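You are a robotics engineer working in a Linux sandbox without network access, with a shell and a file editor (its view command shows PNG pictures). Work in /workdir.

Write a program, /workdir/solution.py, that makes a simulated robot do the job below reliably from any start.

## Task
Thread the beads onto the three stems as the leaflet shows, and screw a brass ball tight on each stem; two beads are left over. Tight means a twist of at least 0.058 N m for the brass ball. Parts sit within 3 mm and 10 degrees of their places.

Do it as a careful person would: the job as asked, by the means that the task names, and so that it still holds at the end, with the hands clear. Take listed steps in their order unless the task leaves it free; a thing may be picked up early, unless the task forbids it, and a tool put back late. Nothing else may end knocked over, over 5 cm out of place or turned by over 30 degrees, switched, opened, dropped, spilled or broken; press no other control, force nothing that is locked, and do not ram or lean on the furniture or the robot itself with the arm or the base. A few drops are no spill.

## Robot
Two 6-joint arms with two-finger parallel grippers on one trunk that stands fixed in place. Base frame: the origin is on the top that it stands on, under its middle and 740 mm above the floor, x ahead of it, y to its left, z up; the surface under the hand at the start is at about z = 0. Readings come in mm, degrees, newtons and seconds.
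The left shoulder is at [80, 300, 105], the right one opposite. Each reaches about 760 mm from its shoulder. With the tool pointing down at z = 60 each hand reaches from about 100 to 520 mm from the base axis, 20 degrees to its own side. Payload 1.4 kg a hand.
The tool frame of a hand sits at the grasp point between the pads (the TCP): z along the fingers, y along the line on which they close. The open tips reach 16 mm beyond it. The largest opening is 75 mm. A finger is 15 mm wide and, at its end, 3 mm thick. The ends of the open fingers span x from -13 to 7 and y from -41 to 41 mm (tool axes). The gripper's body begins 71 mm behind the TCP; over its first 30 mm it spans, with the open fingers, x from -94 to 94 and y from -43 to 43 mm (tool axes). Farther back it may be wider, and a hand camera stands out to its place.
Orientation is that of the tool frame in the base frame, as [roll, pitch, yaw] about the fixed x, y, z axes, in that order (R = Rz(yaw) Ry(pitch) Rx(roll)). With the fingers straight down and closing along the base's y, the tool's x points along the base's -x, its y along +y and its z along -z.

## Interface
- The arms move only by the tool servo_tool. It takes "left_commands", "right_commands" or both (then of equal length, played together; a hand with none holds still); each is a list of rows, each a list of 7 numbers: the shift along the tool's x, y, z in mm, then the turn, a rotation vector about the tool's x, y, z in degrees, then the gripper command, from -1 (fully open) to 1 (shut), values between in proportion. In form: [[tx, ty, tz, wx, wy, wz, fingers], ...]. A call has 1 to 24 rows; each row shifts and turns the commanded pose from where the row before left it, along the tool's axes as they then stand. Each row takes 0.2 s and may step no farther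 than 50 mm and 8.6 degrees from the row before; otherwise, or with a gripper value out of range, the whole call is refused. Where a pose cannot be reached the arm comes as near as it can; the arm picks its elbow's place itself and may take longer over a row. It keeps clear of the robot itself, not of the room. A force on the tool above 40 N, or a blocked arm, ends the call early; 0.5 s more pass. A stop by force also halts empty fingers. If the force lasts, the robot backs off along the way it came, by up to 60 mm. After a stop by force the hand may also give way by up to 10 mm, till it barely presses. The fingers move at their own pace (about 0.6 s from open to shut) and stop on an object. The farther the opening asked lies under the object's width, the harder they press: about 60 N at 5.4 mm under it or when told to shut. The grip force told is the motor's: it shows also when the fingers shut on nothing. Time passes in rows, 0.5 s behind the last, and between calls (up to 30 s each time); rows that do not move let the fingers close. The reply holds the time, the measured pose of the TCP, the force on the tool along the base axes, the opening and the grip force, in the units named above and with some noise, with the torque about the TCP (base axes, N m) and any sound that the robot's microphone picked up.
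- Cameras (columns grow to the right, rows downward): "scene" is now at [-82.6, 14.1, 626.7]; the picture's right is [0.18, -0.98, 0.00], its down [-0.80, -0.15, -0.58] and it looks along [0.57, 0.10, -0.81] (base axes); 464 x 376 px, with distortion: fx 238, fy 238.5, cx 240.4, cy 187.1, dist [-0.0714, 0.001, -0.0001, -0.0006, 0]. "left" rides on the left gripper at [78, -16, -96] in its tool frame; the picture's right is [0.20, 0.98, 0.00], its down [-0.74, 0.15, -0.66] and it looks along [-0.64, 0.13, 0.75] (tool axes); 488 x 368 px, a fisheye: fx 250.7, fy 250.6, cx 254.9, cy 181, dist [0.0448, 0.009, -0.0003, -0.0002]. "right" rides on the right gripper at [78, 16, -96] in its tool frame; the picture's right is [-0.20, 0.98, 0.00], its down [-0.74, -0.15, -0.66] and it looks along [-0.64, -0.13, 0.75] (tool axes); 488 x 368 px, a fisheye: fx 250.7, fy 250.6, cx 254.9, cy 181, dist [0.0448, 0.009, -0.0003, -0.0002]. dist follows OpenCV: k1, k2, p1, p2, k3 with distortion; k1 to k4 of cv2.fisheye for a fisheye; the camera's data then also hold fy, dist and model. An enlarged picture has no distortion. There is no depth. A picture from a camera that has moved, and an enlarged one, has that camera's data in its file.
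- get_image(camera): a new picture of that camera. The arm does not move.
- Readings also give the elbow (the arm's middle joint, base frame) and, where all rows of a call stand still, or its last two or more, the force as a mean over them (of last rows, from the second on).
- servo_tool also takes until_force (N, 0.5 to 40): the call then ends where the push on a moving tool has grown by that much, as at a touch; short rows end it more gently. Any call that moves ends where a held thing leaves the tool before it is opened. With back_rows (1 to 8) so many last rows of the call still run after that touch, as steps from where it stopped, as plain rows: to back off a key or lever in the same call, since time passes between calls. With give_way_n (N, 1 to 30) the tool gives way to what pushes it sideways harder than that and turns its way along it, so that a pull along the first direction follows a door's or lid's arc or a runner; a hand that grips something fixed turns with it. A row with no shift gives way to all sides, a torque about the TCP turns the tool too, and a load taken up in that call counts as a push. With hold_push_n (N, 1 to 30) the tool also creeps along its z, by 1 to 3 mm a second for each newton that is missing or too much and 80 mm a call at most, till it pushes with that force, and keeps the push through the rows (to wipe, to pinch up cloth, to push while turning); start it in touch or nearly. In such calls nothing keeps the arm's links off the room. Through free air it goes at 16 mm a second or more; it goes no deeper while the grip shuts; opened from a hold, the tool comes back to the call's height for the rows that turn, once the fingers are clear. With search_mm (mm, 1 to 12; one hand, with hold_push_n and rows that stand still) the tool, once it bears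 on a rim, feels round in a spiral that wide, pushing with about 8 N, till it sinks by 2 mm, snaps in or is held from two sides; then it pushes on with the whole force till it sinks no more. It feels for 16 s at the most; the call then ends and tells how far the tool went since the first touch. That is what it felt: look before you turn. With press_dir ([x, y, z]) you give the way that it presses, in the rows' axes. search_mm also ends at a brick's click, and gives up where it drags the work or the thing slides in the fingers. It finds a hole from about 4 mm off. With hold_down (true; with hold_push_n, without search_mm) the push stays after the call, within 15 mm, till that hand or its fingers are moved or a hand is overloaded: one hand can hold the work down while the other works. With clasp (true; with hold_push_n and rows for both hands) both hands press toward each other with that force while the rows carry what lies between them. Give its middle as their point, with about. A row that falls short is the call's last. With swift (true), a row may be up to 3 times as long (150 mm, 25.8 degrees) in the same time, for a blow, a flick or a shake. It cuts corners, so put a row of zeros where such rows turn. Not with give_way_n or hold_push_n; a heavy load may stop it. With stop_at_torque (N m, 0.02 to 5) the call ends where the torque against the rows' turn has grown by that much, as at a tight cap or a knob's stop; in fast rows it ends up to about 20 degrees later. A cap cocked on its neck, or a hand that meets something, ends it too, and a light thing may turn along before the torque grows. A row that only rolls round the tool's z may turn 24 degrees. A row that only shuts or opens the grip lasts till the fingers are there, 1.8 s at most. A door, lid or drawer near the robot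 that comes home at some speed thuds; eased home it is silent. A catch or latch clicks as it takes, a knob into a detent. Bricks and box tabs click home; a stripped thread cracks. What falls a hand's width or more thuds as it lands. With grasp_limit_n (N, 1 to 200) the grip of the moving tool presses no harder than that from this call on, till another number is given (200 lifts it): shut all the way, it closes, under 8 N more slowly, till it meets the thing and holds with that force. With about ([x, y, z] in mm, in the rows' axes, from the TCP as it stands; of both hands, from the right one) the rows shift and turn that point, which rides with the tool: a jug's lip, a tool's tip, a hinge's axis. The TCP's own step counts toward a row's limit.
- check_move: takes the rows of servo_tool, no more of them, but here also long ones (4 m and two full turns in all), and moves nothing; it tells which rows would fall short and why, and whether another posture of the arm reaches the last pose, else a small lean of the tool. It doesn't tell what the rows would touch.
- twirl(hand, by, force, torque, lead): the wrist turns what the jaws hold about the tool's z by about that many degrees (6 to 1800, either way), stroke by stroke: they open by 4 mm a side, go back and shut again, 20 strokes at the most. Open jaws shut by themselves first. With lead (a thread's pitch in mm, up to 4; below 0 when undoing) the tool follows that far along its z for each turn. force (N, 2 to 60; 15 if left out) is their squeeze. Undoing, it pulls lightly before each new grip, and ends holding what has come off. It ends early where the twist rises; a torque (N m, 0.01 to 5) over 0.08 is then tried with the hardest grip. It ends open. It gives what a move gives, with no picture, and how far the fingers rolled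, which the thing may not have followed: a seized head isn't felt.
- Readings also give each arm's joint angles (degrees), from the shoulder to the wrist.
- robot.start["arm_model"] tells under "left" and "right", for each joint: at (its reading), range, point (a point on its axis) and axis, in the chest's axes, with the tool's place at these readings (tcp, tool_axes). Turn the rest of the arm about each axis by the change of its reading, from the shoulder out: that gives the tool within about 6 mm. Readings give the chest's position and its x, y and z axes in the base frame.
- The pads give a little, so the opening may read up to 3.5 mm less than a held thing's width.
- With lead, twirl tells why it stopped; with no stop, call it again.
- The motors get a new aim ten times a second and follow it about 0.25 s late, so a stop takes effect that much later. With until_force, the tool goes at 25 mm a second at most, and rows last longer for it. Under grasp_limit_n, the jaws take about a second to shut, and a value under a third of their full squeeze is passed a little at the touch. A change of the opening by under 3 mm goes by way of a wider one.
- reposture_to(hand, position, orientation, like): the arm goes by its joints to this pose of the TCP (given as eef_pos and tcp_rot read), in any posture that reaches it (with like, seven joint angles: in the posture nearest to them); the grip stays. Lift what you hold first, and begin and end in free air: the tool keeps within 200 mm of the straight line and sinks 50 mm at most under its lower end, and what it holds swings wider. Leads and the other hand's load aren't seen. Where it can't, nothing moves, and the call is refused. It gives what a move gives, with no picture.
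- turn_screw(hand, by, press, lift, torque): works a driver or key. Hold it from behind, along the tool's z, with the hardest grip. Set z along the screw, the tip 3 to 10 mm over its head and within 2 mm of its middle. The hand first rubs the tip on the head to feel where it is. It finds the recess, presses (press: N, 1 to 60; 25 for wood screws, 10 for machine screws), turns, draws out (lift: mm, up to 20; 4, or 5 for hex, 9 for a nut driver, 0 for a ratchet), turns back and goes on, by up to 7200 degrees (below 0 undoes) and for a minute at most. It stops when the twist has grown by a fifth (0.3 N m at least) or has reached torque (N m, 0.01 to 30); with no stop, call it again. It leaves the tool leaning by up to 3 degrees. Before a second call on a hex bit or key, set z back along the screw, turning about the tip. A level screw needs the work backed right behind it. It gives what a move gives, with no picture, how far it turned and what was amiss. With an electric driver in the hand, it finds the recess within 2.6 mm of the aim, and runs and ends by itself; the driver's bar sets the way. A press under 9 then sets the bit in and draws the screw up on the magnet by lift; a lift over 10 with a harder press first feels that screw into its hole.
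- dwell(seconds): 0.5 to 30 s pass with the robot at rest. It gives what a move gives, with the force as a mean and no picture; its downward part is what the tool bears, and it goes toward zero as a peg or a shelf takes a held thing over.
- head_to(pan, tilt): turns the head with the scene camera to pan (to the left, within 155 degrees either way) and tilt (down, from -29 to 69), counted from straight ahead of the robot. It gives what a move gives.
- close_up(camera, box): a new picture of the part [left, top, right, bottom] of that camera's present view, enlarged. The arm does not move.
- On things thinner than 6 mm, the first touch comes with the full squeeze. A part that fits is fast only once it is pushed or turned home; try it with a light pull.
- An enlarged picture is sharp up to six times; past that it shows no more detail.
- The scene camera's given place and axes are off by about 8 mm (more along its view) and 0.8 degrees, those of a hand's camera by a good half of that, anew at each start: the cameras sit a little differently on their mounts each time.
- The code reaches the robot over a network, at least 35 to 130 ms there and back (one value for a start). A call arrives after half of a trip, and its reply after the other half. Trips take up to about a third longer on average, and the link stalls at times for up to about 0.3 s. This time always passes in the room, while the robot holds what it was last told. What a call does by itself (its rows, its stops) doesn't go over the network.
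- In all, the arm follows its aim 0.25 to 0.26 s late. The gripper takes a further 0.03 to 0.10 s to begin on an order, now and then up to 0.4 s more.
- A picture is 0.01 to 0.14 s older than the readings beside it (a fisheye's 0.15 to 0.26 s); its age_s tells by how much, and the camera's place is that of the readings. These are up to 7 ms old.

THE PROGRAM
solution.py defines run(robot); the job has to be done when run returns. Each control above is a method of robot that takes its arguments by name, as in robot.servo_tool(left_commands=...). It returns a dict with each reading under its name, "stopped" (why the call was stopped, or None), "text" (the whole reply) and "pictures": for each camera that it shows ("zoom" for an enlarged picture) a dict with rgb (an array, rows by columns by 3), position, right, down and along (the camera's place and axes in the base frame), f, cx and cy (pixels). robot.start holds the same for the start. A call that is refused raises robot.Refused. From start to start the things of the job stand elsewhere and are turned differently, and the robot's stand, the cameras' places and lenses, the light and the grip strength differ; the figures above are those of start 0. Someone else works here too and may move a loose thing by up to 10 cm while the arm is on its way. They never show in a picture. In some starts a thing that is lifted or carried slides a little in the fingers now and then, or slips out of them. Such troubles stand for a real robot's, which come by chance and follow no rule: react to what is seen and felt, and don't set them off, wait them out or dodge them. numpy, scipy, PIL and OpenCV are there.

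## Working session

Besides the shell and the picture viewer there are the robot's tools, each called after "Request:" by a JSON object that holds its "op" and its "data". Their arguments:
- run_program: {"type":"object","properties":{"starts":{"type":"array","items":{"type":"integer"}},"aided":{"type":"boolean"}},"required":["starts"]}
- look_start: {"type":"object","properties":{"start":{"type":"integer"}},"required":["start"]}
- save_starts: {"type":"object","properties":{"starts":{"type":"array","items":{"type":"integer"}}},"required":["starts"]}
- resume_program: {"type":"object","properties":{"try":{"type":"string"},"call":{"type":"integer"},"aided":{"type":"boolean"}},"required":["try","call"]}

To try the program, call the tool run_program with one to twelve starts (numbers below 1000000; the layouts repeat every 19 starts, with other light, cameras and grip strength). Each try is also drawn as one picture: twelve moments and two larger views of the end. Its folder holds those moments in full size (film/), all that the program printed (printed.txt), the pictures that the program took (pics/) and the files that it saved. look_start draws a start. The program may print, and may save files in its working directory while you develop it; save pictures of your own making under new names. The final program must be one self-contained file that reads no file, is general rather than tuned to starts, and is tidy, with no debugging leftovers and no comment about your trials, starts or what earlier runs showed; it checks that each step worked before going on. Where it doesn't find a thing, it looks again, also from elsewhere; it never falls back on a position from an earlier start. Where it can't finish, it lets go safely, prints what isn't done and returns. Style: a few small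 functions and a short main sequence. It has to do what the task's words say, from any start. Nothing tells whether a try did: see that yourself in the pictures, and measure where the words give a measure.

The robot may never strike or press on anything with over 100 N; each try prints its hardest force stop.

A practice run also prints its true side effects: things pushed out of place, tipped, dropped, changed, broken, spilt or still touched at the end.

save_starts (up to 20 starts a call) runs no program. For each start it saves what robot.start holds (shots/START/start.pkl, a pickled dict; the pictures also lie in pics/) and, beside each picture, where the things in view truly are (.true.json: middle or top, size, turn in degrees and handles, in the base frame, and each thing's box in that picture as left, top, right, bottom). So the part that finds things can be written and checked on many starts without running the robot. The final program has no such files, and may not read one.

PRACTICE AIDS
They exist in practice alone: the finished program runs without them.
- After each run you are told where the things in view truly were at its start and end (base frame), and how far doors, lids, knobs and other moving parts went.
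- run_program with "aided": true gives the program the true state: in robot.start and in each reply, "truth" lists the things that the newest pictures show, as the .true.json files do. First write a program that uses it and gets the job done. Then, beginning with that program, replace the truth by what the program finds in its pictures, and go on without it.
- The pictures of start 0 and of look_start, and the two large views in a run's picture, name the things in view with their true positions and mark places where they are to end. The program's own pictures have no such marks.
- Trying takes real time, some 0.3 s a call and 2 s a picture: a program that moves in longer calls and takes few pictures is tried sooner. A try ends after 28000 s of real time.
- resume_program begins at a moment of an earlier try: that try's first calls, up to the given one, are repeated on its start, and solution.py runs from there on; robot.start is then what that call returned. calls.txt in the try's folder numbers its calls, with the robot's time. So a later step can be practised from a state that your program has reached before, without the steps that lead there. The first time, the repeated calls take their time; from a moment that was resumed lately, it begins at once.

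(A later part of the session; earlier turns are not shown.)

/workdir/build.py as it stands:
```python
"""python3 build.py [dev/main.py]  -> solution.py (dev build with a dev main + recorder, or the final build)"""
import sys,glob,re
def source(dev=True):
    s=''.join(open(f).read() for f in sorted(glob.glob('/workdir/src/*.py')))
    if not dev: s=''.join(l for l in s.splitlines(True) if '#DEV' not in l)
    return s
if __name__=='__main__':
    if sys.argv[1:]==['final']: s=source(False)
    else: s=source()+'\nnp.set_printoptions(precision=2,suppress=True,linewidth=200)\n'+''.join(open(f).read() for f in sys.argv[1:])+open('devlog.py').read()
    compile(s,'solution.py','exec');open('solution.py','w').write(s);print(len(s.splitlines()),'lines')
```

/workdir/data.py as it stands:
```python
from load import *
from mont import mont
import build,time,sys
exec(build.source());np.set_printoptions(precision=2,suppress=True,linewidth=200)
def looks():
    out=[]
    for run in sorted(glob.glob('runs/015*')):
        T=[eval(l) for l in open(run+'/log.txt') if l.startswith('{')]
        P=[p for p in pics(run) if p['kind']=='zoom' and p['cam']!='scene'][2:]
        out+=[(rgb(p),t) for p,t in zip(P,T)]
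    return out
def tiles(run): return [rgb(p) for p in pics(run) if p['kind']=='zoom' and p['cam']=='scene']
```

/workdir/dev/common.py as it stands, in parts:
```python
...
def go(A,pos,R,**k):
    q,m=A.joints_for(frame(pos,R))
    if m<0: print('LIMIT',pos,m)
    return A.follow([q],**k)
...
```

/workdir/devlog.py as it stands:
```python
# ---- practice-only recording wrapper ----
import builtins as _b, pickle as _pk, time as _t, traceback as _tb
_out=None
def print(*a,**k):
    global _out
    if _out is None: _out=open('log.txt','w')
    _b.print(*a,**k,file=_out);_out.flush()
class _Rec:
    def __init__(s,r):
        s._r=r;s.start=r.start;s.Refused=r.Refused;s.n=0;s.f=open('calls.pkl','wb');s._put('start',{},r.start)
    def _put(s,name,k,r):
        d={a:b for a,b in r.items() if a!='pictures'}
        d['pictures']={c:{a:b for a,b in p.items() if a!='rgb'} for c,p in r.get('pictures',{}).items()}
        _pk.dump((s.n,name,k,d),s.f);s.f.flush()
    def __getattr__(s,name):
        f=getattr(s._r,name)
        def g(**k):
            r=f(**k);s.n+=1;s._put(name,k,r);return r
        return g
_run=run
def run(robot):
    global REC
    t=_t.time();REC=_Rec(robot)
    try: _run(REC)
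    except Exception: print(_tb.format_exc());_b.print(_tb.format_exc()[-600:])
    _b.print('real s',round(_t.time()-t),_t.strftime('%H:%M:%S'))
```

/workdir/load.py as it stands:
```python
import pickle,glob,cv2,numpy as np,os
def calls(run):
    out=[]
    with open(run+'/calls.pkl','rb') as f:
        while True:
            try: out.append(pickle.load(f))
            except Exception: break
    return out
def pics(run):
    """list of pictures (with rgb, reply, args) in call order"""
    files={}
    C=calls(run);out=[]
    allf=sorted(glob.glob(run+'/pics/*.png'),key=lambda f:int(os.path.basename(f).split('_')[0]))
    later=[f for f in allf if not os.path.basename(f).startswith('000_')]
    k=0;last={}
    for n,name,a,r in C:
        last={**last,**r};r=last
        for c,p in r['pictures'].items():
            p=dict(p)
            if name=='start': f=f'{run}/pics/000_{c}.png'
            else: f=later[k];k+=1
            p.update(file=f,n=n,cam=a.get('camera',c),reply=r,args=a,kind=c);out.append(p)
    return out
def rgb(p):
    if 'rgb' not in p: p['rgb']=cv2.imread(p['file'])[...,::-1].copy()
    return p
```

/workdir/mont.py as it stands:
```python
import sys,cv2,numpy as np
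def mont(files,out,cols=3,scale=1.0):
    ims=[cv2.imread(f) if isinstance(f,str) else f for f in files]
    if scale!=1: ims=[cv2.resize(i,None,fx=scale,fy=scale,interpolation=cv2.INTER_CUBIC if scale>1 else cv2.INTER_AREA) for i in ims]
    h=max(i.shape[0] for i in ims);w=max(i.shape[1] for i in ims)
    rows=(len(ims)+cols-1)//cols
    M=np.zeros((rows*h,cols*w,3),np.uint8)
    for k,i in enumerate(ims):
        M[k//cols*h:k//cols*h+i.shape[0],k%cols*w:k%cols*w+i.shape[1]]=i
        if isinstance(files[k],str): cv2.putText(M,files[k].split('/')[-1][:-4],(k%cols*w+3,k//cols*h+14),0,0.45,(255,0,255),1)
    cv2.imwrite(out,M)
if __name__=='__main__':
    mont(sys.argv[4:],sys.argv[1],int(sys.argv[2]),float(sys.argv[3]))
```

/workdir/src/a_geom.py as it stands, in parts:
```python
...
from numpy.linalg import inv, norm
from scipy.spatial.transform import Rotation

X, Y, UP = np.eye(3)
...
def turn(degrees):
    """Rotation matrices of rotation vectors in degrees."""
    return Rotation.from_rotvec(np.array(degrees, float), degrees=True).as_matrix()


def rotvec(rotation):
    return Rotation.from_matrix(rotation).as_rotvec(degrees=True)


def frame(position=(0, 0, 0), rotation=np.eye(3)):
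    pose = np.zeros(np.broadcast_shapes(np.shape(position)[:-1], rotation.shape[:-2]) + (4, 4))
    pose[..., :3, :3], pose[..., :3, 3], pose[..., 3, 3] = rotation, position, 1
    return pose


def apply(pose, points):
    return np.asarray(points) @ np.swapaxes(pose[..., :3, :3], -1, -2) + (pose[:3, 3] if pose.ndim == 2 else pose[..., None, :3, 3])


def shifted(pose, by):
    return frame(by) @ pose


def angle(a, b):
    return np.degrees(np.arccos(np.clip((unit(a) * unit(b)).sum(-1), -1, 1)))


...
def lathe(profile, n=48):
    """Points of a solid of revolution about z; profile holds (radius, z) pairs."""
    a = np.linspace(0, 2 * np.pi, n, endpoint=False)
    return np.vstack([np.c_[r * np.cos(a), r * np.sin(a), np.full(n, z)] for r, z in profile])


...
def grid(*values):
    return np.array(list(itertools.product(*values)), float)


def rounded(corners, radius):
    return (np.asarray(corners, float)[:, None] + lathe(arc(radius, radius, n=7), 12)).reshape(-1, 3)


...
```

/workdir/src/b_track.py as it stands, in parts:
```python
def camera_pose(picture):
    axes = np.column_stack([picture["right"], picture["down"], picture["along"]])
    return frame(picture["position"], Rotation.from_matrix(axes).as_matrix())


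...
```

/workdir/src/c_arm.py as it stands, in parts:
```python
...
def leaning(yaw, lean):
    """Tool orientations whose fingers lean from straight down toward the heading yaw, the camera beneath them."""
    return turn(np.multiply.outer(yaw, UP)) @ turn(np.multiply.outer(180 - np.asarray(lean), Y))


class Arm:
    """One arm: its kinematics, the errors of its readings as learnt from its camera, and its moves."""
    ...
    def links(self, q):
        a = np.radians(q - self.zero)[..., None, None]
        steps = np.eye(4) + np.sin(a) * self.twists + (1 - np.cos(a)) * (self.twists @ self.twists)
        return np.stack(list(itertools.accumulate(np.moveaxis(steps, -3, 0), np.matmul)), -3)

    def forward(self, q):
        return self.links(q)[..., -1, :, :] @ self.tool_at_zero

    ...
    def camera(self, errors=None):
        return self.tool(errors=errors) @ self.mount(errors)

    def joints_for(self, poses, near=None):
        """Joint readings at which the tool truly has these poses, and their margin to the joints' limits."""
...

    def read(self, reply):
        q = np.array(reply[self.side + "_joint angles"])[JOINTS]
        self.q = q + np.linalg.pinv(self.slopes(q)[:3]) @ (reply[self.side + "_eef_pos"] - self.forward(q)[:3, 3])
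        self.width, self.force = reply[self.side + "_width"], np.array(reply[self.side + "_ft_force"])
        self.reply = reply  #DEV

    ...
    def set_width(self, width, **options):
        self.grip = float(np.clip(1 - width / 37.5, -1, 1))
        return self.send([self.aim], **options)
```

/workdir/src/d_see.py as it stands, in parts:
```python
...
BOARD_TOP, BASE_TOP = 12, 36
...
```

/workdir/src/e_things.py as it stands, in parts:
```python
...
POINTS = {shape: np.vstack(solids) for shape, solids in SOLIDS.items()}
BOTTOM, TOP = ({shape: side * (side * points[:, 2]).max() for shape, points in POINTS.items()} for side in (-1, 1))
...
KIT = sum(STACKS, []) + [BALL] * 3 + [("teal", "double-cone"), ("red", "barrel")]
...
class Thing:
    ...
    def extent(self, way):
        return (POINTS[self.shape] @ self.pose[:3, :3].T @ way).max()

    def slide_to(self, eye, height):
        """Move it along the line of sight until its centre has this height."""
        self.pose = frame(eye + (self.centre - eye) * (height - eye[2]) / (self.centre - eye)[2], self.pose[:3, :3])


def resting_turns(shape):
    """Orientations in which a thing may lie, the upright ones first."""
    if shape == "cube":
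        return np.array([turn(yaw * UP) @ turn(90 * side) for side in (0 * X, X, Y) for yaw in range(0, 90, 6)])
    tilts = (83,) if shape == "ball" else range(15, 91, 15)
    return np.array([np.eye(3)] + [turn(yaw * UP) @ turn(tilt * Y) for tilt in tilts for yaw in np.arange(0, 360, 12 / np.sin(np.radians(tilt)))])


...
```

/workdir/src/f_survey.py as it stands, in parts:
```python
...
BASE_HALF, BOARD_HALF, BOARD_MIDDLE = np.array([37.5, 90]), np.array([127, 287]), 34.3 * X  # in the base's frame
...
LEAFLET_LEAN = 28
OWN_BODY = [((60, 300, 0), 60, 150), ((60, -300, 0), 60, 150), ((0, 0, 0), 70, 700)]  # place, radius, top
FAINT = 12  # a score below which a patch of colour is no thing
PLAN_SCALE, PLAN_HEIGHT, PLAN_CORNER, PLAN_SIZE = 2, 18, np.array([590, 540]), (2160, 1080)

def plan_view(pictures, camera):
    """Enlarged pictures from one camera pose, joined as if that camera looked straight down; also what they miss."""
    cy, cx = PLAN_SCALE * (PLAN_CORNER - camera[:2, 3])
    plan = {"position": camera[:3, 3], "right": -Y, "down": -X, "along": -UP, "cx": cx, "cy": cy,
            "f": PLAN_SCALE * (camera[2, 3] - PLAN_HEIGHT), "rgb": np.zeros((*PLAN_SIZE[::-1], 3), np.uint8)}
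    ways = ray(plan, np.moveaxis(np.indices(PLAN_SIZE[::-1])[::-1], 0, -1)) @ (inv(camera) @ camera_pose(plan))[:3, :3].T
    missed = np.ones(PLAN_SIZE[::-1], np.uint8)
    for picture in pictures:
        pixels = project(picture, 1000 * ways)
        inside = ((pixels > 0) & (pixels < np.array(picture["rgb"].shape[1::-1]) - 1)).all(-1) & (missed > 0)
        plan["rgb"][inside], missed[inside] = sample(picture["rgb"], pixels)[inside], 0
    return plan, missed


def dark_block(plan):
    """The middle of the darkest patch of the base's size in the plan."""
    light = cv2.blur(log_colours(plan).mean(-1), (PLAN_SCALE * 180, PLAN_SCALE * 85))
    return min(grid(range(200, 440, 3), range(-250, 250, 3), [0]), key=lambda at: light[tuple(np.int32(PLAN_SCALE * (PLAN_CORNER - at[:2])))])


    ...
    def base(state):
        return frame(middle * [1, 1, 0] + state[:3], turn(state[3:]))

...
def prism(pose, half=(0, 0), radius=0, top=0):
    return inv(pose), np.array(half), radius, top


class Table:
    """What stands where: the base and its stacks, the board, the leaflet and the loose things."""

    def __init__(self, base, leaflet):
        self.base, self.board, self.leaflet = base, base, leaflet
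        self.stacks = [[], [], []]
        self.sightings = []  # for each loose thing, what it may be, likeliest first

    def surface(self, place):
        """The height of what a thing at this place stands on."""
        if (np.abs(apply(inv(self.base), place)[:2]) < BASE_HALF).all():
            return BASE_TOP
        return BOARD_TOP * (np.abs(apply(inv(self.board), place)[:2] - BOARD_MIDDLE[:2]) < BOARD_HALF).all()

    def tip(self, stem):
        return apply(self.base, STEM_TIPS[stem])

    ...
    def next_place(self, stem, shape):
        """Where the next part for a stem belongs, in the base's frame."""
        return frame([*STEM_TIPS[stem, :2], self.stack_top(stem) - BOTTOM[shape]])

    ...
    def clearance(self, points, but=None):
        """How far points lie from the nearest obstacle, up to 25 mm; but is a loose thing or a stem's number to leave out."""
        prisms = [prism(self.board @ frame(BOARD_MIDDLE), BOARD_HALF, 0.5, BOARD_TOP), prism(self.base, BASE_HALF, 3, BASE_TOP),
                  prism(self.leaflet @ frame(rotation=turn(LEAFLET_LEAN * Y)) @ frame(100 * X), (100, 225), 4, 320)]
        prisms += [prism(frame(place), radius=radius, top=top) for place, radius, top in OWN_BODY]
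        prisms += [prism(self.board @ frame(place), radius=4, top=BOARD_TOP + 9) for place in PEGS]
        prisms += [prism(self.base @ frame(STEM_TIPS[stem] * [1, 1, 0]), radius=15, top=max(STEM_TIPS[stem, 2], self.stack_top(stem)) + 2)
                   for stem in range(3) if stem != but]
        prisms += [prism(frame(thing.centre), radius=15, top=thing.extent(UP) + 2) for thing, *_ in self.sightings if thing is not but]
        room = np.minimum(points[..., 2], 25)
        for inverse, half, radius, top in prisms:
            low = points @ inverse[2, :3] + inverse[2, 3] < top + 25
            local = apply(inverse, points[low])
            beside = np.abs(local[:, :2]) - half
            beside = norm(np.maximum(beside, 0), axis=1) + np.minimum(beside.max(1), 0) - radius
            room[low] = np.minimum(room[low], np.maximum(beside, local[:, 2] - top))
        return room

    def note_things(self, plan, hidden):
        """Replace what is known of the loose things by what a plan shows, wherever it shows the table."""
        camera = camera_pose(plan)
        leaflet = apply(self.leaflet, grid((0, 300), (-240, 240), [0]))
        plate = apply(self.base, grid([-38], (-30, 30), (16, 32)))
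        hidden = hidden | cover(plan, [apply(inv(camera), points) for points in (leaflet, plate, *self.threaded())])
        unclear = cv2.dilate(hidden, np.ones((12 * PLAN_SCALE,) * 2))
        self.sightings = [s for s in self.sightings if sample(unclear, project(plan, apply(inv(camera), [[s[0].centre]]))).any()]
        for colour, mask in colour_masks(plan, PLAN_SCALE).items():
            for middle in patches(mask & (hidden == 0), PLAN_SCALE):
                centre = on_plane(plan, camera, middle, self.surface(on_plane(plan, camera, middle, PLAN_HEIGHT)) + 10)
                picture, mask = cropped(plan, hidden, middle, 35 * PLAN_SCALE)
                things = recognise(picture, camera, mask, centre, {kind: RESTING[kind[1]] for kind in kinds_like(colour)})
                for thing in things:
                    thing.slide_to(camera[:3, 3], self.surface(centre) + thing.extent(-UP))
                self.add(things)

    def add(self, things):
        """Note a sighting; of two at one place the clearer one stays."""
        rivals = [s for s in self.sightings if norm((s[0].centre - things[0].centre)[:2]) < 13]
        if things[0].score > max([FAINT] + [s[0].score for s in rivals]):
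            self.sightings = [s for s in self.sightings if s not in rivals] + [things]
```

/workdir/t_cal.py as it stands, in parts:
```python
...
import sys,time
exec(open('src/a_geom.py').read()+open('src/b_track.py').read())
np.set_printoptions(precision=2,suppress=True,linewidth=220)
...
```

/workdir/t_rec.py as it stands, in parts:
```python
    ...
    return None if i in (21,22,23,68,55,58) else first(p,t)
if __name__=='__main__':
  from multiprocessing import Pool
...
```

View /workdir/v/a.png

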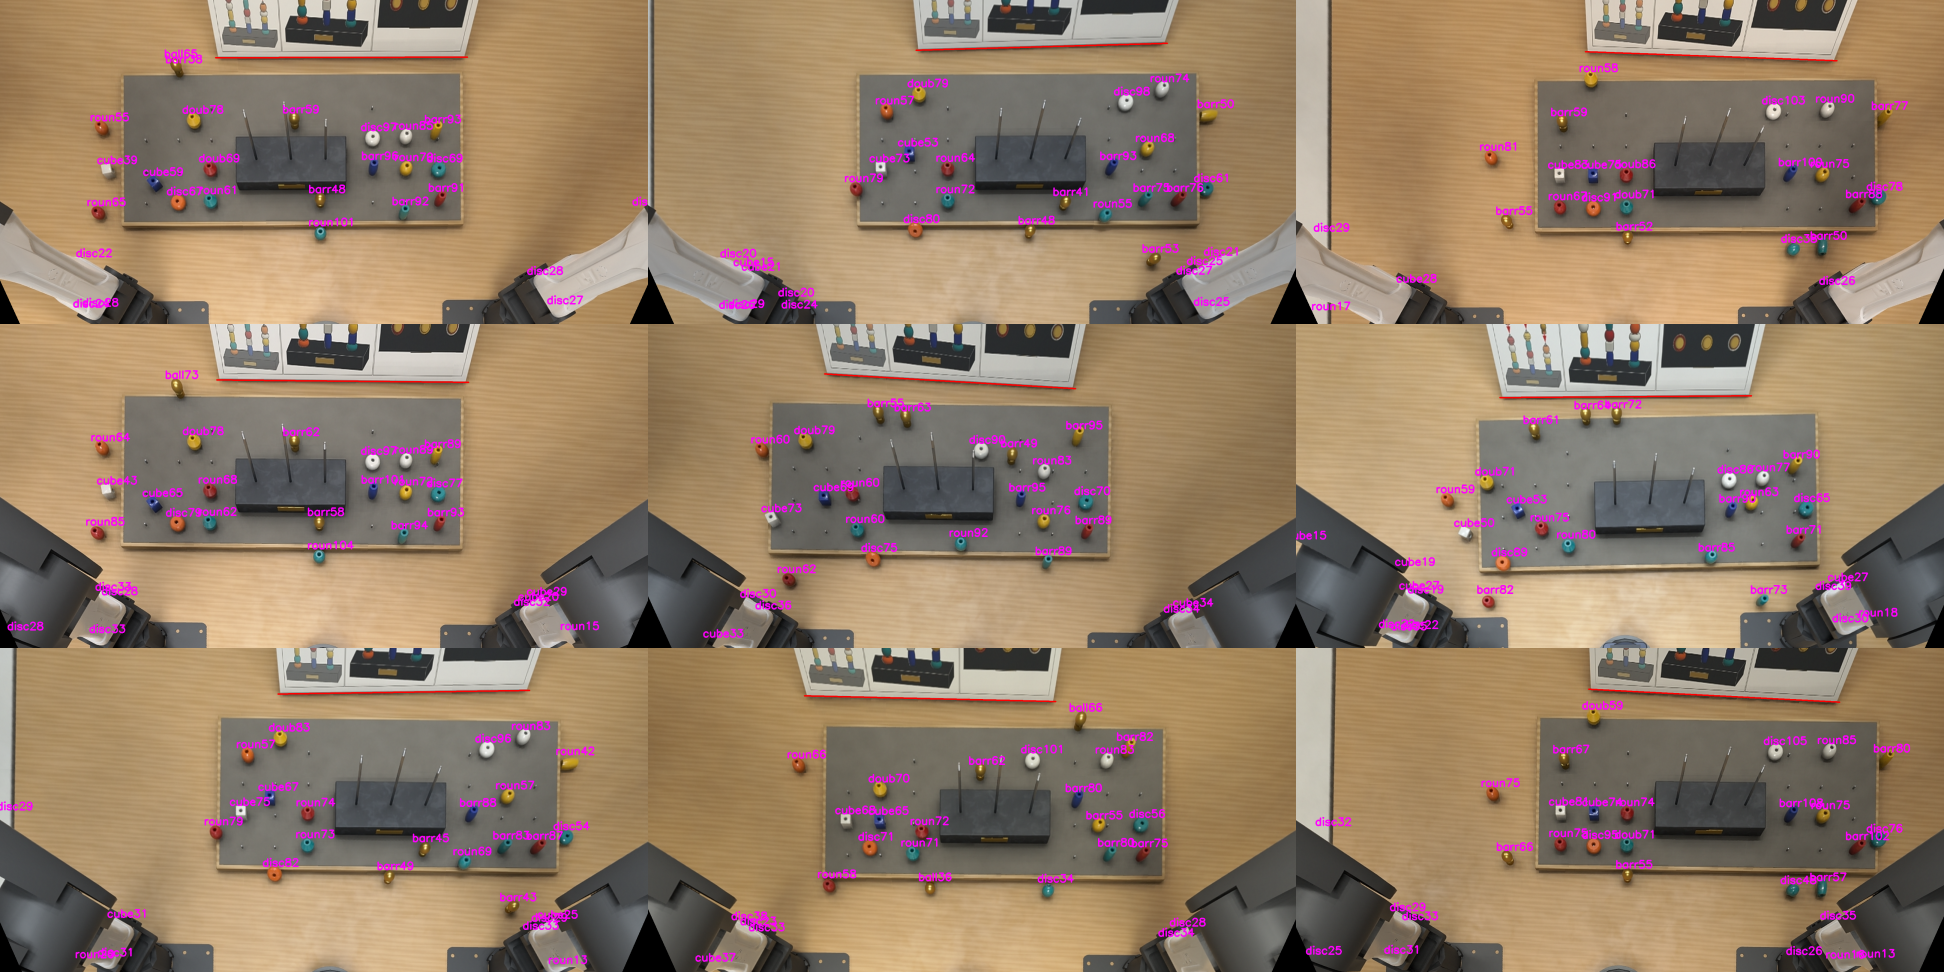

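```bash
cd /workdir && python3 - <<'EOF'
s=open('src/f_survey.py').read()
s=s.replace("""                    thing.slide_to(camera[:3, 3], self.surface(centre) + thing.extent(-UP))
""","""                    self.settle(thing, camera[:3, 3])
""")
s=s.replace("""    def add(self, things):""","""    def settle(self, thing, eye):
        \"\"\"Move a thing along its line of sight until it rests on something.\"\"\"
        for height in (BASE_TOP, BOARD_TOP, 0):
            way = thing.centre - eye
            thing.pose = frame(eye + way * (height + thing.extent(-UP) - eye[2]) / way[2], thing.pose[:3, :3])
            if self.surface(thing.centre) >= height:
                return

    def loose(self, kind):
        \"\"\"The loose things of a kind, by the likeliest match of all sightings to the parts that are left.\"\"\"
        left = KIT.copy()
        for thing in sum(self.stacks, []):
            left.remove(thing.kind)
        options = [[next((t for t in s if t.kind == k), None) for s in self.sightings] for k in left]
        scores = np.array([[thing.score if thing else 0 for thing in row] for row in options])
        return [options[i][j] for i, j in zip(*linear_sum_assignment(-scores)) if left[i] == kind and scores[i, j] > FAINT]

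    def forget(self, thing):
        self.sightings = [s for s in self.sightings if thing not in s]

    def add(self, things):""")
s=s.replace("< BOARD_HALF).all()","< BOARD_HALF + 2).all()")
s=s.replace("""prism(frame(thing.centre), radius=15, top=thing.extent(UP) + 2) for thing, *_ in self.sightings if thing is not but]""","""prism(frame(s[0].centre), radius=15, top=s[0].extent(UP) + 2) for s in self.sightings if but not in s]""")
open('src/f_survey.py','w').write(s)
s=open('src/e_things.py').read()
a=s.index("\n    def slide_to");b=s.index("\n\ndef resting_turns")
s=s[:a]+s[b:]
open('src/e_things.py','w').write(s)
s=open('src/a_geom.py').read()
s=s.replace("from scipy.spatial","from scipy.optimize import linear_sum_assignment\nfrom scipy.spatial")
open('src/a_geom.py','w').write(s)
s=open('src/c_arm.py').read()
s=s.replace("""    def read(self, reply):""","""    def limbs(self):
        \"\"\"Convex solids around the upper arm, the forearm and the hand.\"\"\"
        joints = [apply(link, point) for link, point in zip(self.links(self.q), self.points)] + [self.tool()[:3, 3]]
        return [rounded(joints[first:last], radius) for first, last, radius in ((0, 2, 50), (1, 3, 50), (2, 4, 55), (3, 7, 75))]

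    def read(self, reply):""")
open('src/c_arm.py','w').write(s)
EOF
cat > src/g_plan.py <<'EOF'


# ---------------------------------------------------------------- planning

PAD_MIDDLE, TIP_CORNERS = np.array([0, 0, 9.0]), np.array([[7, 0, 16], [-4.2, 0, 16]])  # in the tool's frame
LEANS, YAWS = np.arange(-40, 41, 5), np.arange(-180, 180, 15)
HOVER = 10  # mm between a stem's tip and the part that waits above it


def hand_points(width):
    """Points on the hand in the tool's frame, and the room that each should keep."""
    fingers = [(x, side * (width / 2 + y), z) for z in (16, 11, 5, -2, -10, -20, -32, -45, -58) for side in (-1, 1)
               for x in np.linspace(7, z - 20.2, int((27 - z) / 14) + 2) for y in (0, np.interp(z, (-70, -10, 16), (30, 8.5, 3.5)))]
    points = np.vstack([fingers, grid(np.linspace(-94, 94, 11), np.linspace(-43, 43, 5), (-71, -101)), grid((-20, 20), (-64, 64), (-71, -85)),
                        lathe([(32, z) for z in range(-110, -240, -25)], 8) - 44 * X])
    return points, np.interp(points[:, 2], (-30, 16), (6, 1.2))


def room_for(table, tools, width, but=None):
    """By how many mm the hand clears the obstacles at these tool poses, beyond the room that it should keep."""
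    points, room = hand_points(width)
    return (table.clearance(apply(tools, points), but) - room).min(-1)


def opening(thing):
    return 2 * POINTS[thing.shape][:, 0].max() + 14


def approach(tools):
    """Tool poses from which the hand looks at a thing and comes down on it."""
    return frame(tools[..., :3, 3] - 15 * tools[..., :3, 2] + 35 * UP, tools[..., :3, :3])


def grasps(table, thing):
    """Tool poses that take a thing across its hole and keep clear of everything else, and a cost for each."""
    axes = thing.pose[:3, :3]
    lead = axes[:, 0] if abs(axes[2, 2]) > 0.99 else axes[:, 2]
    yaws, leans = grid(YAWS + np.degrees(np.arctan2(lead[1], lead[0])), LEANS).T
    turns = leaning(yaws, leans)
    along = np.abs(turns[:, :, 1] @ axes)
    keep = along[:, 2] < (0.55 if thing.shape in ("round", "ball") else 0.15)
    keep &= (along.max(1) > 0.99) | (thing.shape != "cube")
    turns, costs = turns[keep], 6 * along[keep, 2]
    corners = TIP_CORNERS[(turns[:, 2] @ TIP_CORNERS.T).argmin(1)]
    shallow = np.array([0, 0.15, 0.3, 0.45, 0.6])
    points = PAD_MIDDLE + shallow[:, None, None] * (corners - PAD_MIDDLE)
    tools = frame(thing.centre - (turns @ points[..., None])[..., 0], turns)
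    room = np.minimum(*(room_for(table, tools, opening(thing) - less, thing) for less in (0, 12)))
    room = np.minimum(room, room_for(table, approach(tools), opening(thing), thing))
    costs = np.where(room > 0, costs + 10 * shallow[:, None] ** 2 + 1 / (1 + np.abs(room)), np.inf)
    best, each = costs.argmin(0), np.arange(len(turns))
    clear = np.isfinite(costs[best, each])
    return tools[best, each][clear], costs[best, each][clear]


def reach_cost(arm, *poses):
    """A cost that grows as any of these tool poses brings a joint near its limit."""
    q, margin = arm.joints_for(poses[0])
    for pose in poses[1:]:
        margin = np.minimum(margin, arm.joints_for(pose, q)[1])
    return np.where(margin > 3, 12 / np.maximum(margin, 3), np.inf)


def upright(shape, grip):
    """The tool's pose about a thing that it holds (grip: the thing in the tool's frame), the thing standing on end."""
    if shape != "ball" and grip[2, 2] > 0:
        grip = grip @ frame(rotation=turn(180 * X))
    tool = inv(grip)
    heading = np.degrees(np.arctan2(-tool[0, 1], tool[1, 1]))
    return frame(rotation=turn(((heading + 45) % 90 - 45 - heading if shape == "cube" else -heading) * UP)) @ tool


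def placings(arm, table, shape, grip, place, stem=None):
    """Tool poses that stand a held thing upright with its foot at place, and a cost for each."""
    tool = upright(shape, grip)
    tools = frame(place - BOTTOM[shape] * UP, table.base[:3, :3] @ turn(YAWS[:, None] * UP)) @ tool
    lowest = tools if stem is None else shifted(tools, -16 * UP)
    room = room_for(table, lowest, 2 * POINTS[shape][:, 0].max() + 12, stem)
    lean = np.degrees(np.arctan2(-tool[2, 0], -tool[2, 2]))
    costs = reach_cost(arm, lowest, shifted(tools, 35 * UP)) + np.where(room > (0 if stem is None else 3), 3 / (1 + np.abs(room)), np.inf)
    return tools, costs + abs(lean - 24) / 12 + 8 * (shape == "cube" and stem is not None) * (YAWS % 90 != 0)


def choices(arms, table, thing, place, stem=None):
    """The ways to take a thing and stand it at place, best first, as (cost, arm, tool pose for the grasp)."""
    tools, costs = grasps(table, thing)
    ways, known = [], {}
    for arm in arms if len(tools) else ():
        for tool, cost in zip(tools, costs + reach_cost(arm, tools, approach(tools))):
            grip = inv(tool) @ thing.pose
            key = arm, *np.round(grip[:3, 2] * 15)
            if cost < np.inf and key not in known:
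                known[key] = placings(arm, table, thing.shape, grip, place, stem)[1].min()
            if cost + known.get(key, 0) < np.inf:
                ways.append((cost + known[key], arm, tool))
    return sorted(ways, key=lambda way: way[0])
EOF
cat > t_plan.py <<'EOF'
exec(open('data.py').read())
class R: start=pickle.load(open('shots/0/start.pkl','rb'))
arms=[Arm(R,s) for s in ('left','right')]
ch=pickle.load(open('runs/013_start0/checks.pkl','rb'));A=arms[1]
Q=np.array([q for q,t in ch]);bad=np.array(['body' in t for q,t in ch]);T=A.forward(Q)
tb=Table(frame([2000,0,0]),frame([3000,0,0]))
P=apply(T,hand_points(40)[0])
for name,c in (('col',(60,-300)),('mast',(0,0))):
    d=norm(P[...,:2]-c,axis=-1)
    o=norm(P[...,:2]-((0,0) if name=='col' else (60,-300)),axis=-1).min(1)>150
    for top in (150,250,700):
        dm=np.where(P[...,2]<top,d,999).min(1)
        print(name,top,'good',np.sort(dm[~bad&o])[:8].round(),'bad',np.sort(dm[bad&o&(dm<300)])[-12:].round(),(bad&o).sum())
EOF
python3 t_plan.py; python3 - <<'EOF'
import json,pickle
L=pickle.load(open('/workdir/layouts.pkl','rb'));print([t for t in L[0] if 'bead' not in t['name']]);print([t for t in L[3] if t['tilt'] not in(0,180)])
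EOF
```

```text
col 150 good [17. 22. 24. 25. 32. 35. 42. 44.] bad [42. 42. 43. 46. 47. 47. 47. 48. 50. 54. 55. 58.] 70
col 250 good [17. 22. 24. 25. 32. 35. 39. 42.] bad [41. 41. 42. 43. 46. 47. 47. 47. 50. 54. 55. 58.] 70
col 700 good [17. 22. 24. 25. 32. 35. 39. 42.] bad [41. 41. 42. 43. 46. 47. 47. 47. 50. 54. 55. 58.] 70
mast 150 good [37. 46. 50. 51. 57. 58. 66. 67.] bad [ 6. 24.] 2
mast 250 good [34. 38. 46. 50. 51. 57. 58. 66.] bad [ 6. 24.] 2
mast 700 good [34. 38. 46. 50. 51. 57. 58. 59.] bad [ 6. 24.] 2
[{'name': 'brass ball', 'centre': [188.0, -47.0, 13.0], 'size': [18.0, 18.0, 26.0], 'yaw': 0.0, 'tilt': 0, 'foot_top_z': [0.0, 26.0]}, {'name': 'brass ball', 'centre': [479.0, 32.0, 25.0], 'size': [18.0, 18.0, 26.0], 'yaw': -119.0, 'tilt': 0, 'foot_top_z': [12.0, 38.0]}, {'name': 'three-stem base', 'centre': [315.0, -45.0, 79.0], 'size': [180.0, 75.0, 134.0], 'yaw': -90.0, 'tilt': 0, 'foot_top_z': [12.0, 146.0]}, {'name': 'brass ball', 'centre': [212.0, 72.0, 13.0], 'size': [18.0, 18.0, 26.0], 'yaw': -115.0, 'tilt': 0, 'foot_top_z': [0.0, 26.0]}]
[{'name': 'orange disc bead', 'centre': [212.0, 166.0, 11.0], 'size': [25.0, 25.0, 11.0], 'yaw': 13.0, 'tilt': 51, 'foot_top_z': [-4.0, 25.0]}]
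```

```bash
cd /workdir && python3 - <<'EOF'
s=open('src/f_survey.py').read()
s=s.replace("""OWN_BODY = [((60, 300, 0), 60, 150), ((60, -300, 0), 60, 150), ((0, 0, 0), 70, 700)]  # place, radius, top
""","")
s=s.replace("""        prisms += [prism(frame(place), radius=radius, top=top) for place, radius, top in OWN_BODY]
""","")
s=s.replace("""        prisms = [prism(self.board @""","""        prisms = [*OWN_BODY, prism(self.board @""")
s=s.replace("""class Table:""","""OWN_BODY = [prism(frame(), radius=55, top=700)] + [prism(frame([60, y, 0]), *size) for y in (-300, 300) for size in (((0, 0), 55, 150), ((36, 100), 3, 8))]


class Table:""")
open('src/f_survey.py','w').write(s)
EOF
cat > t_plan.py <<'EOF'
exec(open('data.py').read())
class R: start=pickle.load(open('shots/0/start.pkl','rb'))
arms=[Arm(R,s) for s in ('left','right')]
LAY=pickle.load(open('layouts.pkl','rb'))
def world(k):
    p=pickle.load(open(f'shots/{k}/start.pkl','rb'))['pictures']['scene'];pl,_=plan_view([p],camera_pose(p));m=dark_block(pl)
    B=np.array([min((315,265),key=lambda x:abs(x-m[0]-7)),min((55,5,-45,-95,-145),key=lambda y:abs(y-m[1])),0.])
    tb=Table(frame(B),frame(B+[198,0,0]));rng=np.random.default_rng(k)
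    for t in LAY[k]:
        if 'base' in t['name']: continue
        kind=tuple(t['name'].split()[:2]);yaw=t['yaw'] if t['tilt']%180==0 or kind[1]=='cube' else rng.uniform(0,360)
        if kind[1]=='disc' and t['tilt']%180: 
            d=np.subtract(t['centre'],B+[34,0,0]);yaw=(0 if d[0]>0 else 180) if abs(d[0])>127 else 90*np.sign(d[1])
        th=Thing(kind,frame(np.array(t['centre'])+3.5*UP*(kind==BALL),turn(yaw*UP)@turn(min(t['tilt'],180-t['tilt'])*Y)),99)
        if t['tilt']%180==0: tb.settle(th,th.centre+1e4*UP)
        tb.sightings.append([th])
    return tb
def desc(T): return (round(np.degrees(np.arctan2(-T[0,1],T[1,1]))),round(np.degrees(np.arctan2(-T[2,0],-T[2,2]))))
def one(k):
    tb=world(k);out=[];t0=time.time()
    for stem,kind in [(s,x) for s in range(3) for x in STACKS[s]]+[(s,BALL) for s in (2,0,1)]:
        L=tb.loose(kind)
        if L:
            th=L[0];W=choices(arms,tb,th,tb.tip(stem),stem)
            if not W or W[0][0]>4.5:
                s=f"  {k} {kind} {th.centre} tilt {angle(th.pose[:3,2],UP):.0f} stem {tb.tip(stem)} grasps {len(grasps(tb,th)[0])}"
                if W:
                    c,a,T=W[0];P,pc=placings(a,tb,th.shape,inv(T)@th.pose,tb.tip(stem),stem);s+=f" cost {c:.1f} {a.side} {desc(T)} {apply(inv(T),th.centre)} -> {desc(P[pc.argmin()])}"
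                out.append(s if W else s+' NONE')
            tb.forget(th)
        tb.stacks[stem].append(Thing(kind,tb.next_place(stem,kind[1])))
    print(k,round(time.time()-t0),'\n'.join(out),flush=True)
if __name__=='__main__':
    from multiprocessing import Pool
    cv2.setNumThreads(1);Pool(2).map(one,range(19))
EOF
OMP_NUM_THREADS=1 python3 t_plan.py
```

```text
9 37   9 ('orange', 'disc') [244.  183.   17.5] tilt 0 stem [315.   11.  133.5] grasps 176 cost 5.5 left (-80, 25) [ 4.2  0.  13.2] -> (-75, 25)
  9 ('white', 'disc') [ 449.  -173.    17.5] tilt 0 stem [ 315.  -101.   116.5] grasps 223 cost 5.4 right (24, 25) [ 4.2 -0.  13.2] -> (75, 25)
3 38   3 ('red', 'round') [176.  309.    8.8] tilt 0 stem [315.  55. 146.] grasps 35 cost 7.3 left (-72, -25) [-0.63  0.   10.05] -> (-165, -25)
  3 ('teal', 'disc') [ 308.  -190.    17.5] tilt 0 stem [315.   -1.  116.5] grasps 361 cost 5.5 right (60, 25) [ 4.2  0.  13.2] -> (75, 25)
  3 ('white', 'disc') [392.  -14.   17.5] tilt 0 stem [315.   -1.  116.5] grasps 95 cost 5.6 right (94, 25) [ 4.2 -0.  13.2] -> (75, 25)
4 36   4 ('orange', 'disc') [213. 222.  12.] tilt 72 stem [315.   61.  133.5] grasps 12 cost 11.9 left (0, -20) [-2.52  0.   13.2 ] -> (0, 88)
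  4 ('teal', 'disc') [ 303.  -224.    17.5] tilt 0 stem [315.  -51.  116.5] grasps 154 cost 5.5 right (72, 25) [ 4.2  0.  13.2] -> (75, 25)
  4 ('white', 'disc') [457.  -73.   17.5] tilt 0 stem [315.  -51.  116.5] grasps 198 cost 5.4 right (24, 25) [ 4.2 -0.  13.2] -> (75, 25)
10 43   10 ('orange', 'disc') [179.  188.   17.5] tilt 0 stem [265.   11.  133.5] grasps 210 cost 5.4 right (82, 25) [ 4.2  0.  13.2] -> (75, 25)
  10 ('teal', 'disc') [ 258.  -308.    17.5] tilt 0 stem [ 265.  -101.   116.5] grasps 171 cost 5.6 right (-51, 25) [ 4.2 -0.  13.2] -> (90, 25)
  10 ('white', 'disc') [ 311.  -180.    17.5] tilt 0 stem [ 265.  -101.   116.5] grasps 197 cost 5.4 right (60, 25) [ 4.2  0.  13.2] -> (90, 25)
11 38   11 ('yellow', 'barrel') [ 405. -400.    8.] tilt 87 stem [315.  -39.  133.5] grasps 0 NONE
  11 ('teal', 'disc') [ 282.  -398.     5.5] tilt 0 stem [ 315.  -151.   116.5] grasps 39 cost 5.6 right (-75, 25) [ 4.2  0.  13.2] -> (75, 25)
  11 ('white', 'disc') [ 420.  -257.    17.5] tilt 0 stem [ 315.  -151.   116.5] grasps 205 cost 5.6 right (47, 25) [ 4.2  0.  13.2] -> (75, 25)
12 45   12 ('orange', 'disc') [266.  162.   17.5] tilt 0 stem [315.   11.  133.5] grasps 126 cost 5.5 left (14, 25) [ 4.2  0.  13.2] -> (-75, 25)
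  12 ('teal', 'round') [ 200. -137.   10.] tilt 44 stem [315.   11.  133.5] grasps 20 cost 5.8 right (135, 0) [ 1.05 -0.   10.05] -> (75, 34)
  12 ('teal', 'disc') [ 308.  -290.    17.5] tilt 0 stem [ 315.  -101.   116.5] grasps 356 cost 5.5 right (45, 25) [ 4.2  0.  13.2] -> (75, 25)
  12 ('white', 'disc') [ 414.  -108.    17.5] tilt 0 stem [ 315.  -101.   116.5] grasps 166 cost 5.5 right (70, 25) [ 4.2  0.  13.2] -> (75, 25)
15 49   15 ('orange', 'disc') [133.  218.    5.5] tilt 0 stem [265.   61.  133.5] grasps 6 cost 6.1 right (111, 35) [ 4.2  0.  13.2] -> (90, 35)
  15 ('white', 'cube') [277. 307.   8.] tilt 0 stem [265.   5. 146.] grasps 5 cost 6.7 left (68, 20) [ 4.2  0.  13.2] -> (-90, 20)
  15 ('teal', 'disc') [ 258.  -240.    17.5] tilt 0 stem [265.  -51.  116.5] grasps 332 cost 5.4 right (-30, 25) [ 4.2  0.  13.2] -> (90, 25)
  15 ('white', 'disc') [381.  -71.   17.5] tilt 0 stem [265.  -51.  116.5] grasps 208 cost 5.3 right (41, 25) [ 4.2  0.  13.2] -> (90, 25)
13 53   13 ('orange', 'disc') [200.  213.    5.5] tilt 0 stem [315.  111.  133.5] grasps 52 cost 5.7 left (22, 25) [ 4.2  0.  13.2] -> (-15, 25)
  13 ('red', 'round') [158.  267.    8.8] tilt 0 stem [315.  55. 146.] grasps 5 cost 7.9 left (-12, -30) [-0.63  0.   10.05] -> (-165, -30)
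  13 ('teal', 'disc') [ 384.  -318.     5.5] tilt 0 stem [315.   -1.  116.5] grasps 378 cost 5.4 right (-20, 25) [ 4.2 -0.  13.2] -> (75, 25)
  13 ('white', 'disc') [376.  -71.   17.5] tilt 0 stem [315.   -1.  116.5] grasps 131 cost 5.4 right (43, 25) [ 4.2  0.  13.2] -> (75, 25)
16 49   16 ('orange', 'disc') [180.  210.   17.5] tilt 0 stem [265.   11.  133.5] grasps 110 cost 5.6 right (105, 25) [ 4.2  0.  13.2] -> (75, 25)
  16 ('teal', 'disc') [ 268.  -301.    17.5] tilt 0 stem [ 265.  -101.   116.5] grasps 150 cost 5.5 right (-49, 25) [ 4.2  0.  13.2] -> (90, 25)
  16 ('white', 'disc') [ 412.  -160.    17.5] tilt 0 stem [ 265.  -101.   116.5] grasps 157 cost 5.4 right (24, 25) [ 4.2  0.  13.2] -> (90, 25)
14 47   14 ('orange', 'disc') [255.   45.   17.5] tilt 0 stem [315.  -89.  133.5] grasps 283 cost 5.4 right (60, 25) [ 4.2  0.  13.2] -> (60, 25)
  14 ('teal', 'barrel') [ 194. -342.    8.] tilt 87 stem [ 315. -145.  146.] grasps 4 cost 10.1 right (-50, -20) [-2.52  0.   13.2 ] -> (0, 73)
  14 ('teal', 'disc') [ 272.  -430.    17.5] tilt 0 stem [ 315.  -201.   116.5] grasps 376 cost 5.8 right (-76, 25) [ 4.2  0.  13.2] -> (75, 25)
  14 ('white', 'disc') [ 416.  -256.    17.5] tilt 0 stem [ 315.  -201.   116.5] grasps 168 cost 5.7 right (29, 25) [ 4.2  0.  13.2] -> (75, 25)
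17 49   17 ('orange', 'disc') [205.  145.   17.5] tilt 0 stem [265.   11.  133.5] grasps 291 cost 5.4 right (75, 25) [ 4.2  0.  13.2] -> (75, 25)
  17 ('teal', 'disc') [ 229.  -327.    17.5] tilt 0 stem [ 265.  -101.   116.5] grasps 313 cost 5.6 right (-58, 25) [ 4.2 -0.  13.2] -> (90, 25)
  17 ('white', 'disc') [ 311.  -180.    17.5] tilt 0 stem [ 265.  -101.   116.5] grasps 197 cost 5.4 right (60, 25) [ 4.2  0.  13.2] -> (90, 25)
18 55   18 ('orange', 'disc') [179.  219.   17.5] tilt 0 stem [265.   61.  133.5] grasps 191 cost 5.6 right (73, 25) [ 4.2 -0.  13.2] -> (75, 25)
  18 ('white', 'round') [ 429.  -199.     8.8] tilt 0 stem [265.   61.  133.5] grasps 0 NONE
  18 ('red', 'round') [140.  276.    8.8] tilt 0 stem [265.   5. 146.] grasps 0 NONE
  18 ('teal', 'disc') [ 258.  -240.    17.5] tilt 0 stem [265.  -51.  116.5] grasps 332 cost 5.4 right (-30, 25) [ 4.2  0.  13.2] -> (90, 25)
  18 ('white', 'disc') [ 350.  -109.    17.5] tilt 0 stem [265.  -51.  116.5] grasps 112 cost 5.4 right (72, 25) [ 4.2  0.  13.2] -> (90, 25)multiprocessing.pool.RemoteTraceback: 
"""
Traceback (most recent call last):
  File "/workdir/t_plan.py", line 20, in one
    tb=world(k);out=[];t0=time.time()
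  File "/workdir/t_plan.py", line 15, in world
    if t['tilt']%180==0: tb.settle(th,th.centre+1e4*UP)
                         ~~~~~~~~~^^^^^^^^^^^^^^^^^^^^^
  File "<string>", line 700, in settle
  File "<string>", line 454, in extent
KeyError: 'threading'
"""

The above exception was the direct cause of the following exception:

Traceback (most recent call last):
  File "/workdir/t_plan.py", line 35, in <module>
    cv2.setNumThreads(1);Pool(2).map(one,range(19))
                         ~~~~~~~~~~~^^^^^^^^^^^^^^^
KeyError: 'threading'
```

```bash
cd /workdir && python3 - <<'EOF'
import pickle,numpy as np
L=pickle.load(open('/workdir/layouts.pkl','rb'))
print([t for k in L for t in L[k] if 'threading' in t['name']][:2]);print([t for t in L[18] if 'white round' in t['name']])
print([(k,t['name'],t['centre'],t['tilt']) for k in L for t in L[k] if np.hypot(t['centre'][0]-60,abs(t['centre'][1])-300)<135])
s=open('src/g_plan.py').read()
s=s.replace("""    shallow = np.array([0, 0.15, 0.3, 0.45, 0.6])
    points = PAD_MIDDLE + shallow[:, None, None] * (corners - PAD_MIDDLE)
""","""    depths = ((PAD_MIDDLE - corners) * turns[:, 2]).sum(1)
    shallow = np.clip(np.maximum(1 - (thing.extent(-UP) - 1.3) / depths, 0) + [[0], [0.2], [0.4]], 0, 0.65)
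    points = PAD_MIDDLE + shallow[..., None] * (corners - PAD_MIDDLE)
""").replace("10 * shallow[:, None] ** 2","10 * shallow ** 2")
open('src/g_plan.py','w').write(s)
s=open('src/f_survey.py').read()
s=s.replace("((0, 0), 55, 150)","((0, 0), 32, 150)")
open('src/f_survey.py','w').write(s)
EOF
sed -i "s/if 'base' in t\['name'\]: continue/if 'base' in t['name'] or 'board' in t['name']: continue/" t_plan.py
cat > dev/e6.py <<'EOF'
def rows_to(A,qs):
    P=A.forward(np.array([A.aim,*qs]));S=inv(P[:-1])@P[1:]
    return np.c_[S[:,:3,3],rotvec(S[:,:3,:3]),np.full(len(S),A.grip)].tolist()
def run(robot):
    arms=[Arm(robot,s) for s in('left','right')];out=[]
    for A,s in zip(arms,(1,-1)):
        go(A,[330,s*320,200],leaning(0,25));go(A,[195,s*534,220],leaning(s*60,20))
    tb=Table(frame([265,5,0]),frame([470,5,0]))
    for A in arms:
      s=1 if A.side=='left' else -1
      go(A,[300,s*200,230],leaning(-s*30,25));A.set_width(35)
      for c in ((140,276),(119,230),(158,267)):
        th=Thing(('red','round'),frame([*c,8.8]));tb.sightings=[[th]]
        T,cost=grasps(tb,th);cost=cost+reach_cost(A,T,approach(T));idx=[i for i in np.argsort(cost)[:30] if cost[i]<np.inf];res=[]
        for i in idx:
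            q=A.joints_for(np.array([shifted(approach(T[i]),120*UP),approach(T[i]),T[i]]))[0]
            t=robot.check_move(**{A.side+'_commands':rows_to(A,[(A.q+q[0])/2,*q])})['text']
            P=apply(T[i],hand_points(35)[0]);d=norm(P[P[:,2]<150,:2]-[60,300],axis=1).min()
            res.append(f"({np.degrees(np.arctan2(-T[i][0,1],T[i][1,1])):.0f},{np.degrees(np.arctan2(-T[i][2,0],-T[i][2,2])):.0f},d{d:.0f})"+('OK' if 'every row' in t else 'body' if 'body' in t else t))
        print(A.side,c,len(T),' '.join(res))
      go(A,[195,s*534,220],leaning(s*60,20))
EOF
python3 build.py dev/common.py dev/e6.py
```

```text
[{'name': 'bead threading board', 'centre': [350.0, -45.0, 9.0], 'size': [580.0, 260.0, 18.0], 'yaw': -90.0, 'tilt': 0, 'foot_top_z': [0.0, 18.0]}, {'name': 'bead threading board', 'centre': [350.0, 5.0, 9.0], 'size': [580.0, 260.0, 18.0], 'yaw': -90.0, 'tilt': 0, 'foot_top_z': [0.0, 18.0]}]
[{'name': 'white round bead', 'centre': [429.0, -199.0, 21.0], 'size': [21.0, 21.0, 18.0], 'yaw': -111.0, 'tilt': 0, 'foot_top_z': [12.0, 30.0]}]
[(3, 'red round bead', [176.0, 309.0, 9.0], 0), (5, 'red round bead', [119.0, 230.0, 9.0], 0), (5, 'teal barrel bead', [111.0, -234.0, 13.0], 0), (10, 'red round bead', [140.0, 234.0, 9.0], 0), (13, 'red round bead', [158.0, 267.0, 9.0], 0), (14, 'teal round bead', [189.0, -291.0, 10.0], 118), (15, 'orange disc bead', [133.0, 218.0, 6.0], 180), (15, 'red round bead', [177.0, 276.0, 21.0], 0), (16, 'red round bead', [176.0, 266.0, 9.0], 0), (18, 'red round bead', [140.0, 276.0, 9.0], 180)]
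927 lines
```

Request:
{"op": "run_program", "data": {"starts": [18], "aided": true}}

```text
start 18: the program ran to its end; ended at 34 s after 25 calls; force stops 0; side effects: none; picture: runs/016_start18/film.png
truly, at the start (base frame, mm): orange disc bead middle [179.0, 219.0, 18.0], turned -167.0 degrees; teal round bead middle [205.0, -130.0, 21.0], turned -90.0 degrees; yellow barrel bead middle [399.0, -268.0, 25.0], turned -117.0 degrees; white round bead middle [429.0, -199.0, 21.0], turned -111.0 degrees; red double-cone bead middle [258.0, 140.0, 22.0], turned -90.0 degrees; blue barrel bead middle [258.0, -130.0, 25.0], turned -90.0 degrees; white cube bead middle [285.0, 279.0, 20.0], turned 38.0 degrees; red round bead middle [140.0, 276.0, 9.0], turned 125.0 degrees; teal barrel bead middle [205.0, -185.0, 25.0], turned -90.0 degrees; yellow double-cone bead middle [311.0, 195.0, 22.0], turned -90.0 degrees; teal disc bead middle [258.0, -240.0, 18.0], turned -90.0 degrees; blue cube bead middle [234.0, 246.0, 20.0], turned 5.0 degrees; yellow round bead middle [258.0, -185.0, 21.0], turned -90.0 degrees; white disc bead middle [350.0, -109.0, 18.0], turned -93.0 degrees; orange round bead middle [345.0, 262.0, 21.0], turned -90.0 degrees; brass ball middle [422.0, -78.0, 25.0], turned -136.0 degrees
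truly, at the end (base frame, mm): orange disc bead middle [179.0, 219.0, 18.0], turned -167.0 degrees; teal round bead middle [205.0, -130.0, 21.0], turned -90.0 degrees; yellow barrel bead middle [399.0, -268.0, 25.0], turned -117.0 degrees; white round bead middle [429.0, -199.0, 21.0], turned -111.0 degrees; red double-cone bead middle [258.0, 140.0, 22.0], turned -90.0 degrees; blue barrel bead middle [258.0, -130.0, 25.0], turned -90.0 degrees; white cube bead middle [285.0, 279.0, 20.0], turned 38.0 degrees; red round bead middle [140.0, 276.0, 9.0], turned 125.0 degrees; teal barrel bead middle [205.0, -185.0, 25.0], turned -90.0 degrees; yellow double-cone bead middle [311.0, 195.0, 22.0], turned -90.0 degrees; teal disc bead middle [258.0, -240.0, 18.0], turned -90.0 degrees; blue cube bead middle [234.0, 246.0, 20.0], turned 5.0 degrees; yellow round bead middle [258.0, -185.0, 21.0], turned -90.0 degrees; white disc bead middle [350.0, -109.0, 18.0], turned -93.0 degrees; orange round bead middle [345.0, 262.0, 21.0], turned -90.0 degrees; brass ball middle [422.0, -78.0, 25.0], turned -136.0 degrees
real s 34 07:03:07
```

```bash
cd /workdir && cat runs/016_start18/log.txt | cut -c1-900
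```

```text
left (140, 276) 12 
left (119, 230) 25 (15,-15,d40)left hand would fall short: row 1, 2, 3, 4 (row 1: joint 4 at its end (1 is at the shoulder); short by 5.0 mm and 2.0 degrees; another posture of the arm reaches the last pose) (15,-10,d38)left hand would fall short: row 2, 3, 4 (row 2: joint 4 at its end (1 is at the shoulder); short by 86.0 mm and 28.0 degrees; no clear posture reaches the last pose from here; it does with the tool turned by [-13.0, 8.0, 2.0] degrees about the base axes) (15,-20,d40)left hand would fall short: row 1, 2, 3 (row 1: joint 4 at its end (1 is at the shoulder); short by 8.0 mm and 3.0 degrees; another posture of the arm reaches the last pose) (30,-25,d41)left hand would fall short: row 1, 2, 3, 4 (row 1: joint 4 at its end (1 is at the shoulder); short by 14.0 mm and 5.0 degrees; another posture of the arm reaches the last pose) (15,-25,d40)left hand would fall short: row 1, 2,
left (158, 267) 7 
right (140, 276) 12 (75,40,d40)right hand would fall short: row 2, 3, 4 (row 2: the arm would meet the other arm; short by 20.0 mm and 2.0 degrees; no clear posture reaches the last pose from here; it does with the tool turned by [6.0, 22.0, 19.0] degrees about the base axes)
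right (119, 230) 25 (45,40,d48)right hand would fall short: row 2, 3, 4 (row 2: the arm would meet the other arm; short by 26.0 mm and 1.0 degrees; no clear posture reaches the last pose from here) (45,35,d46)right hand would fall short: row 2, 3, 4 (row 2: the arm would meet the other arm; short by 31.0 mm and 1.0 degrees; no clear posture reaches the last pose from here) (120,30,d47)body (135,30,d49)body (45,30,d40)right hand would fall short: row 2, 3, 4 (row 2: the arm would meet the other arm; short by 21.0 mm and 1.0 degrees; no clear posture reaches the last pose from here) (135,25,d39)body
right (158, 267) 7 
```

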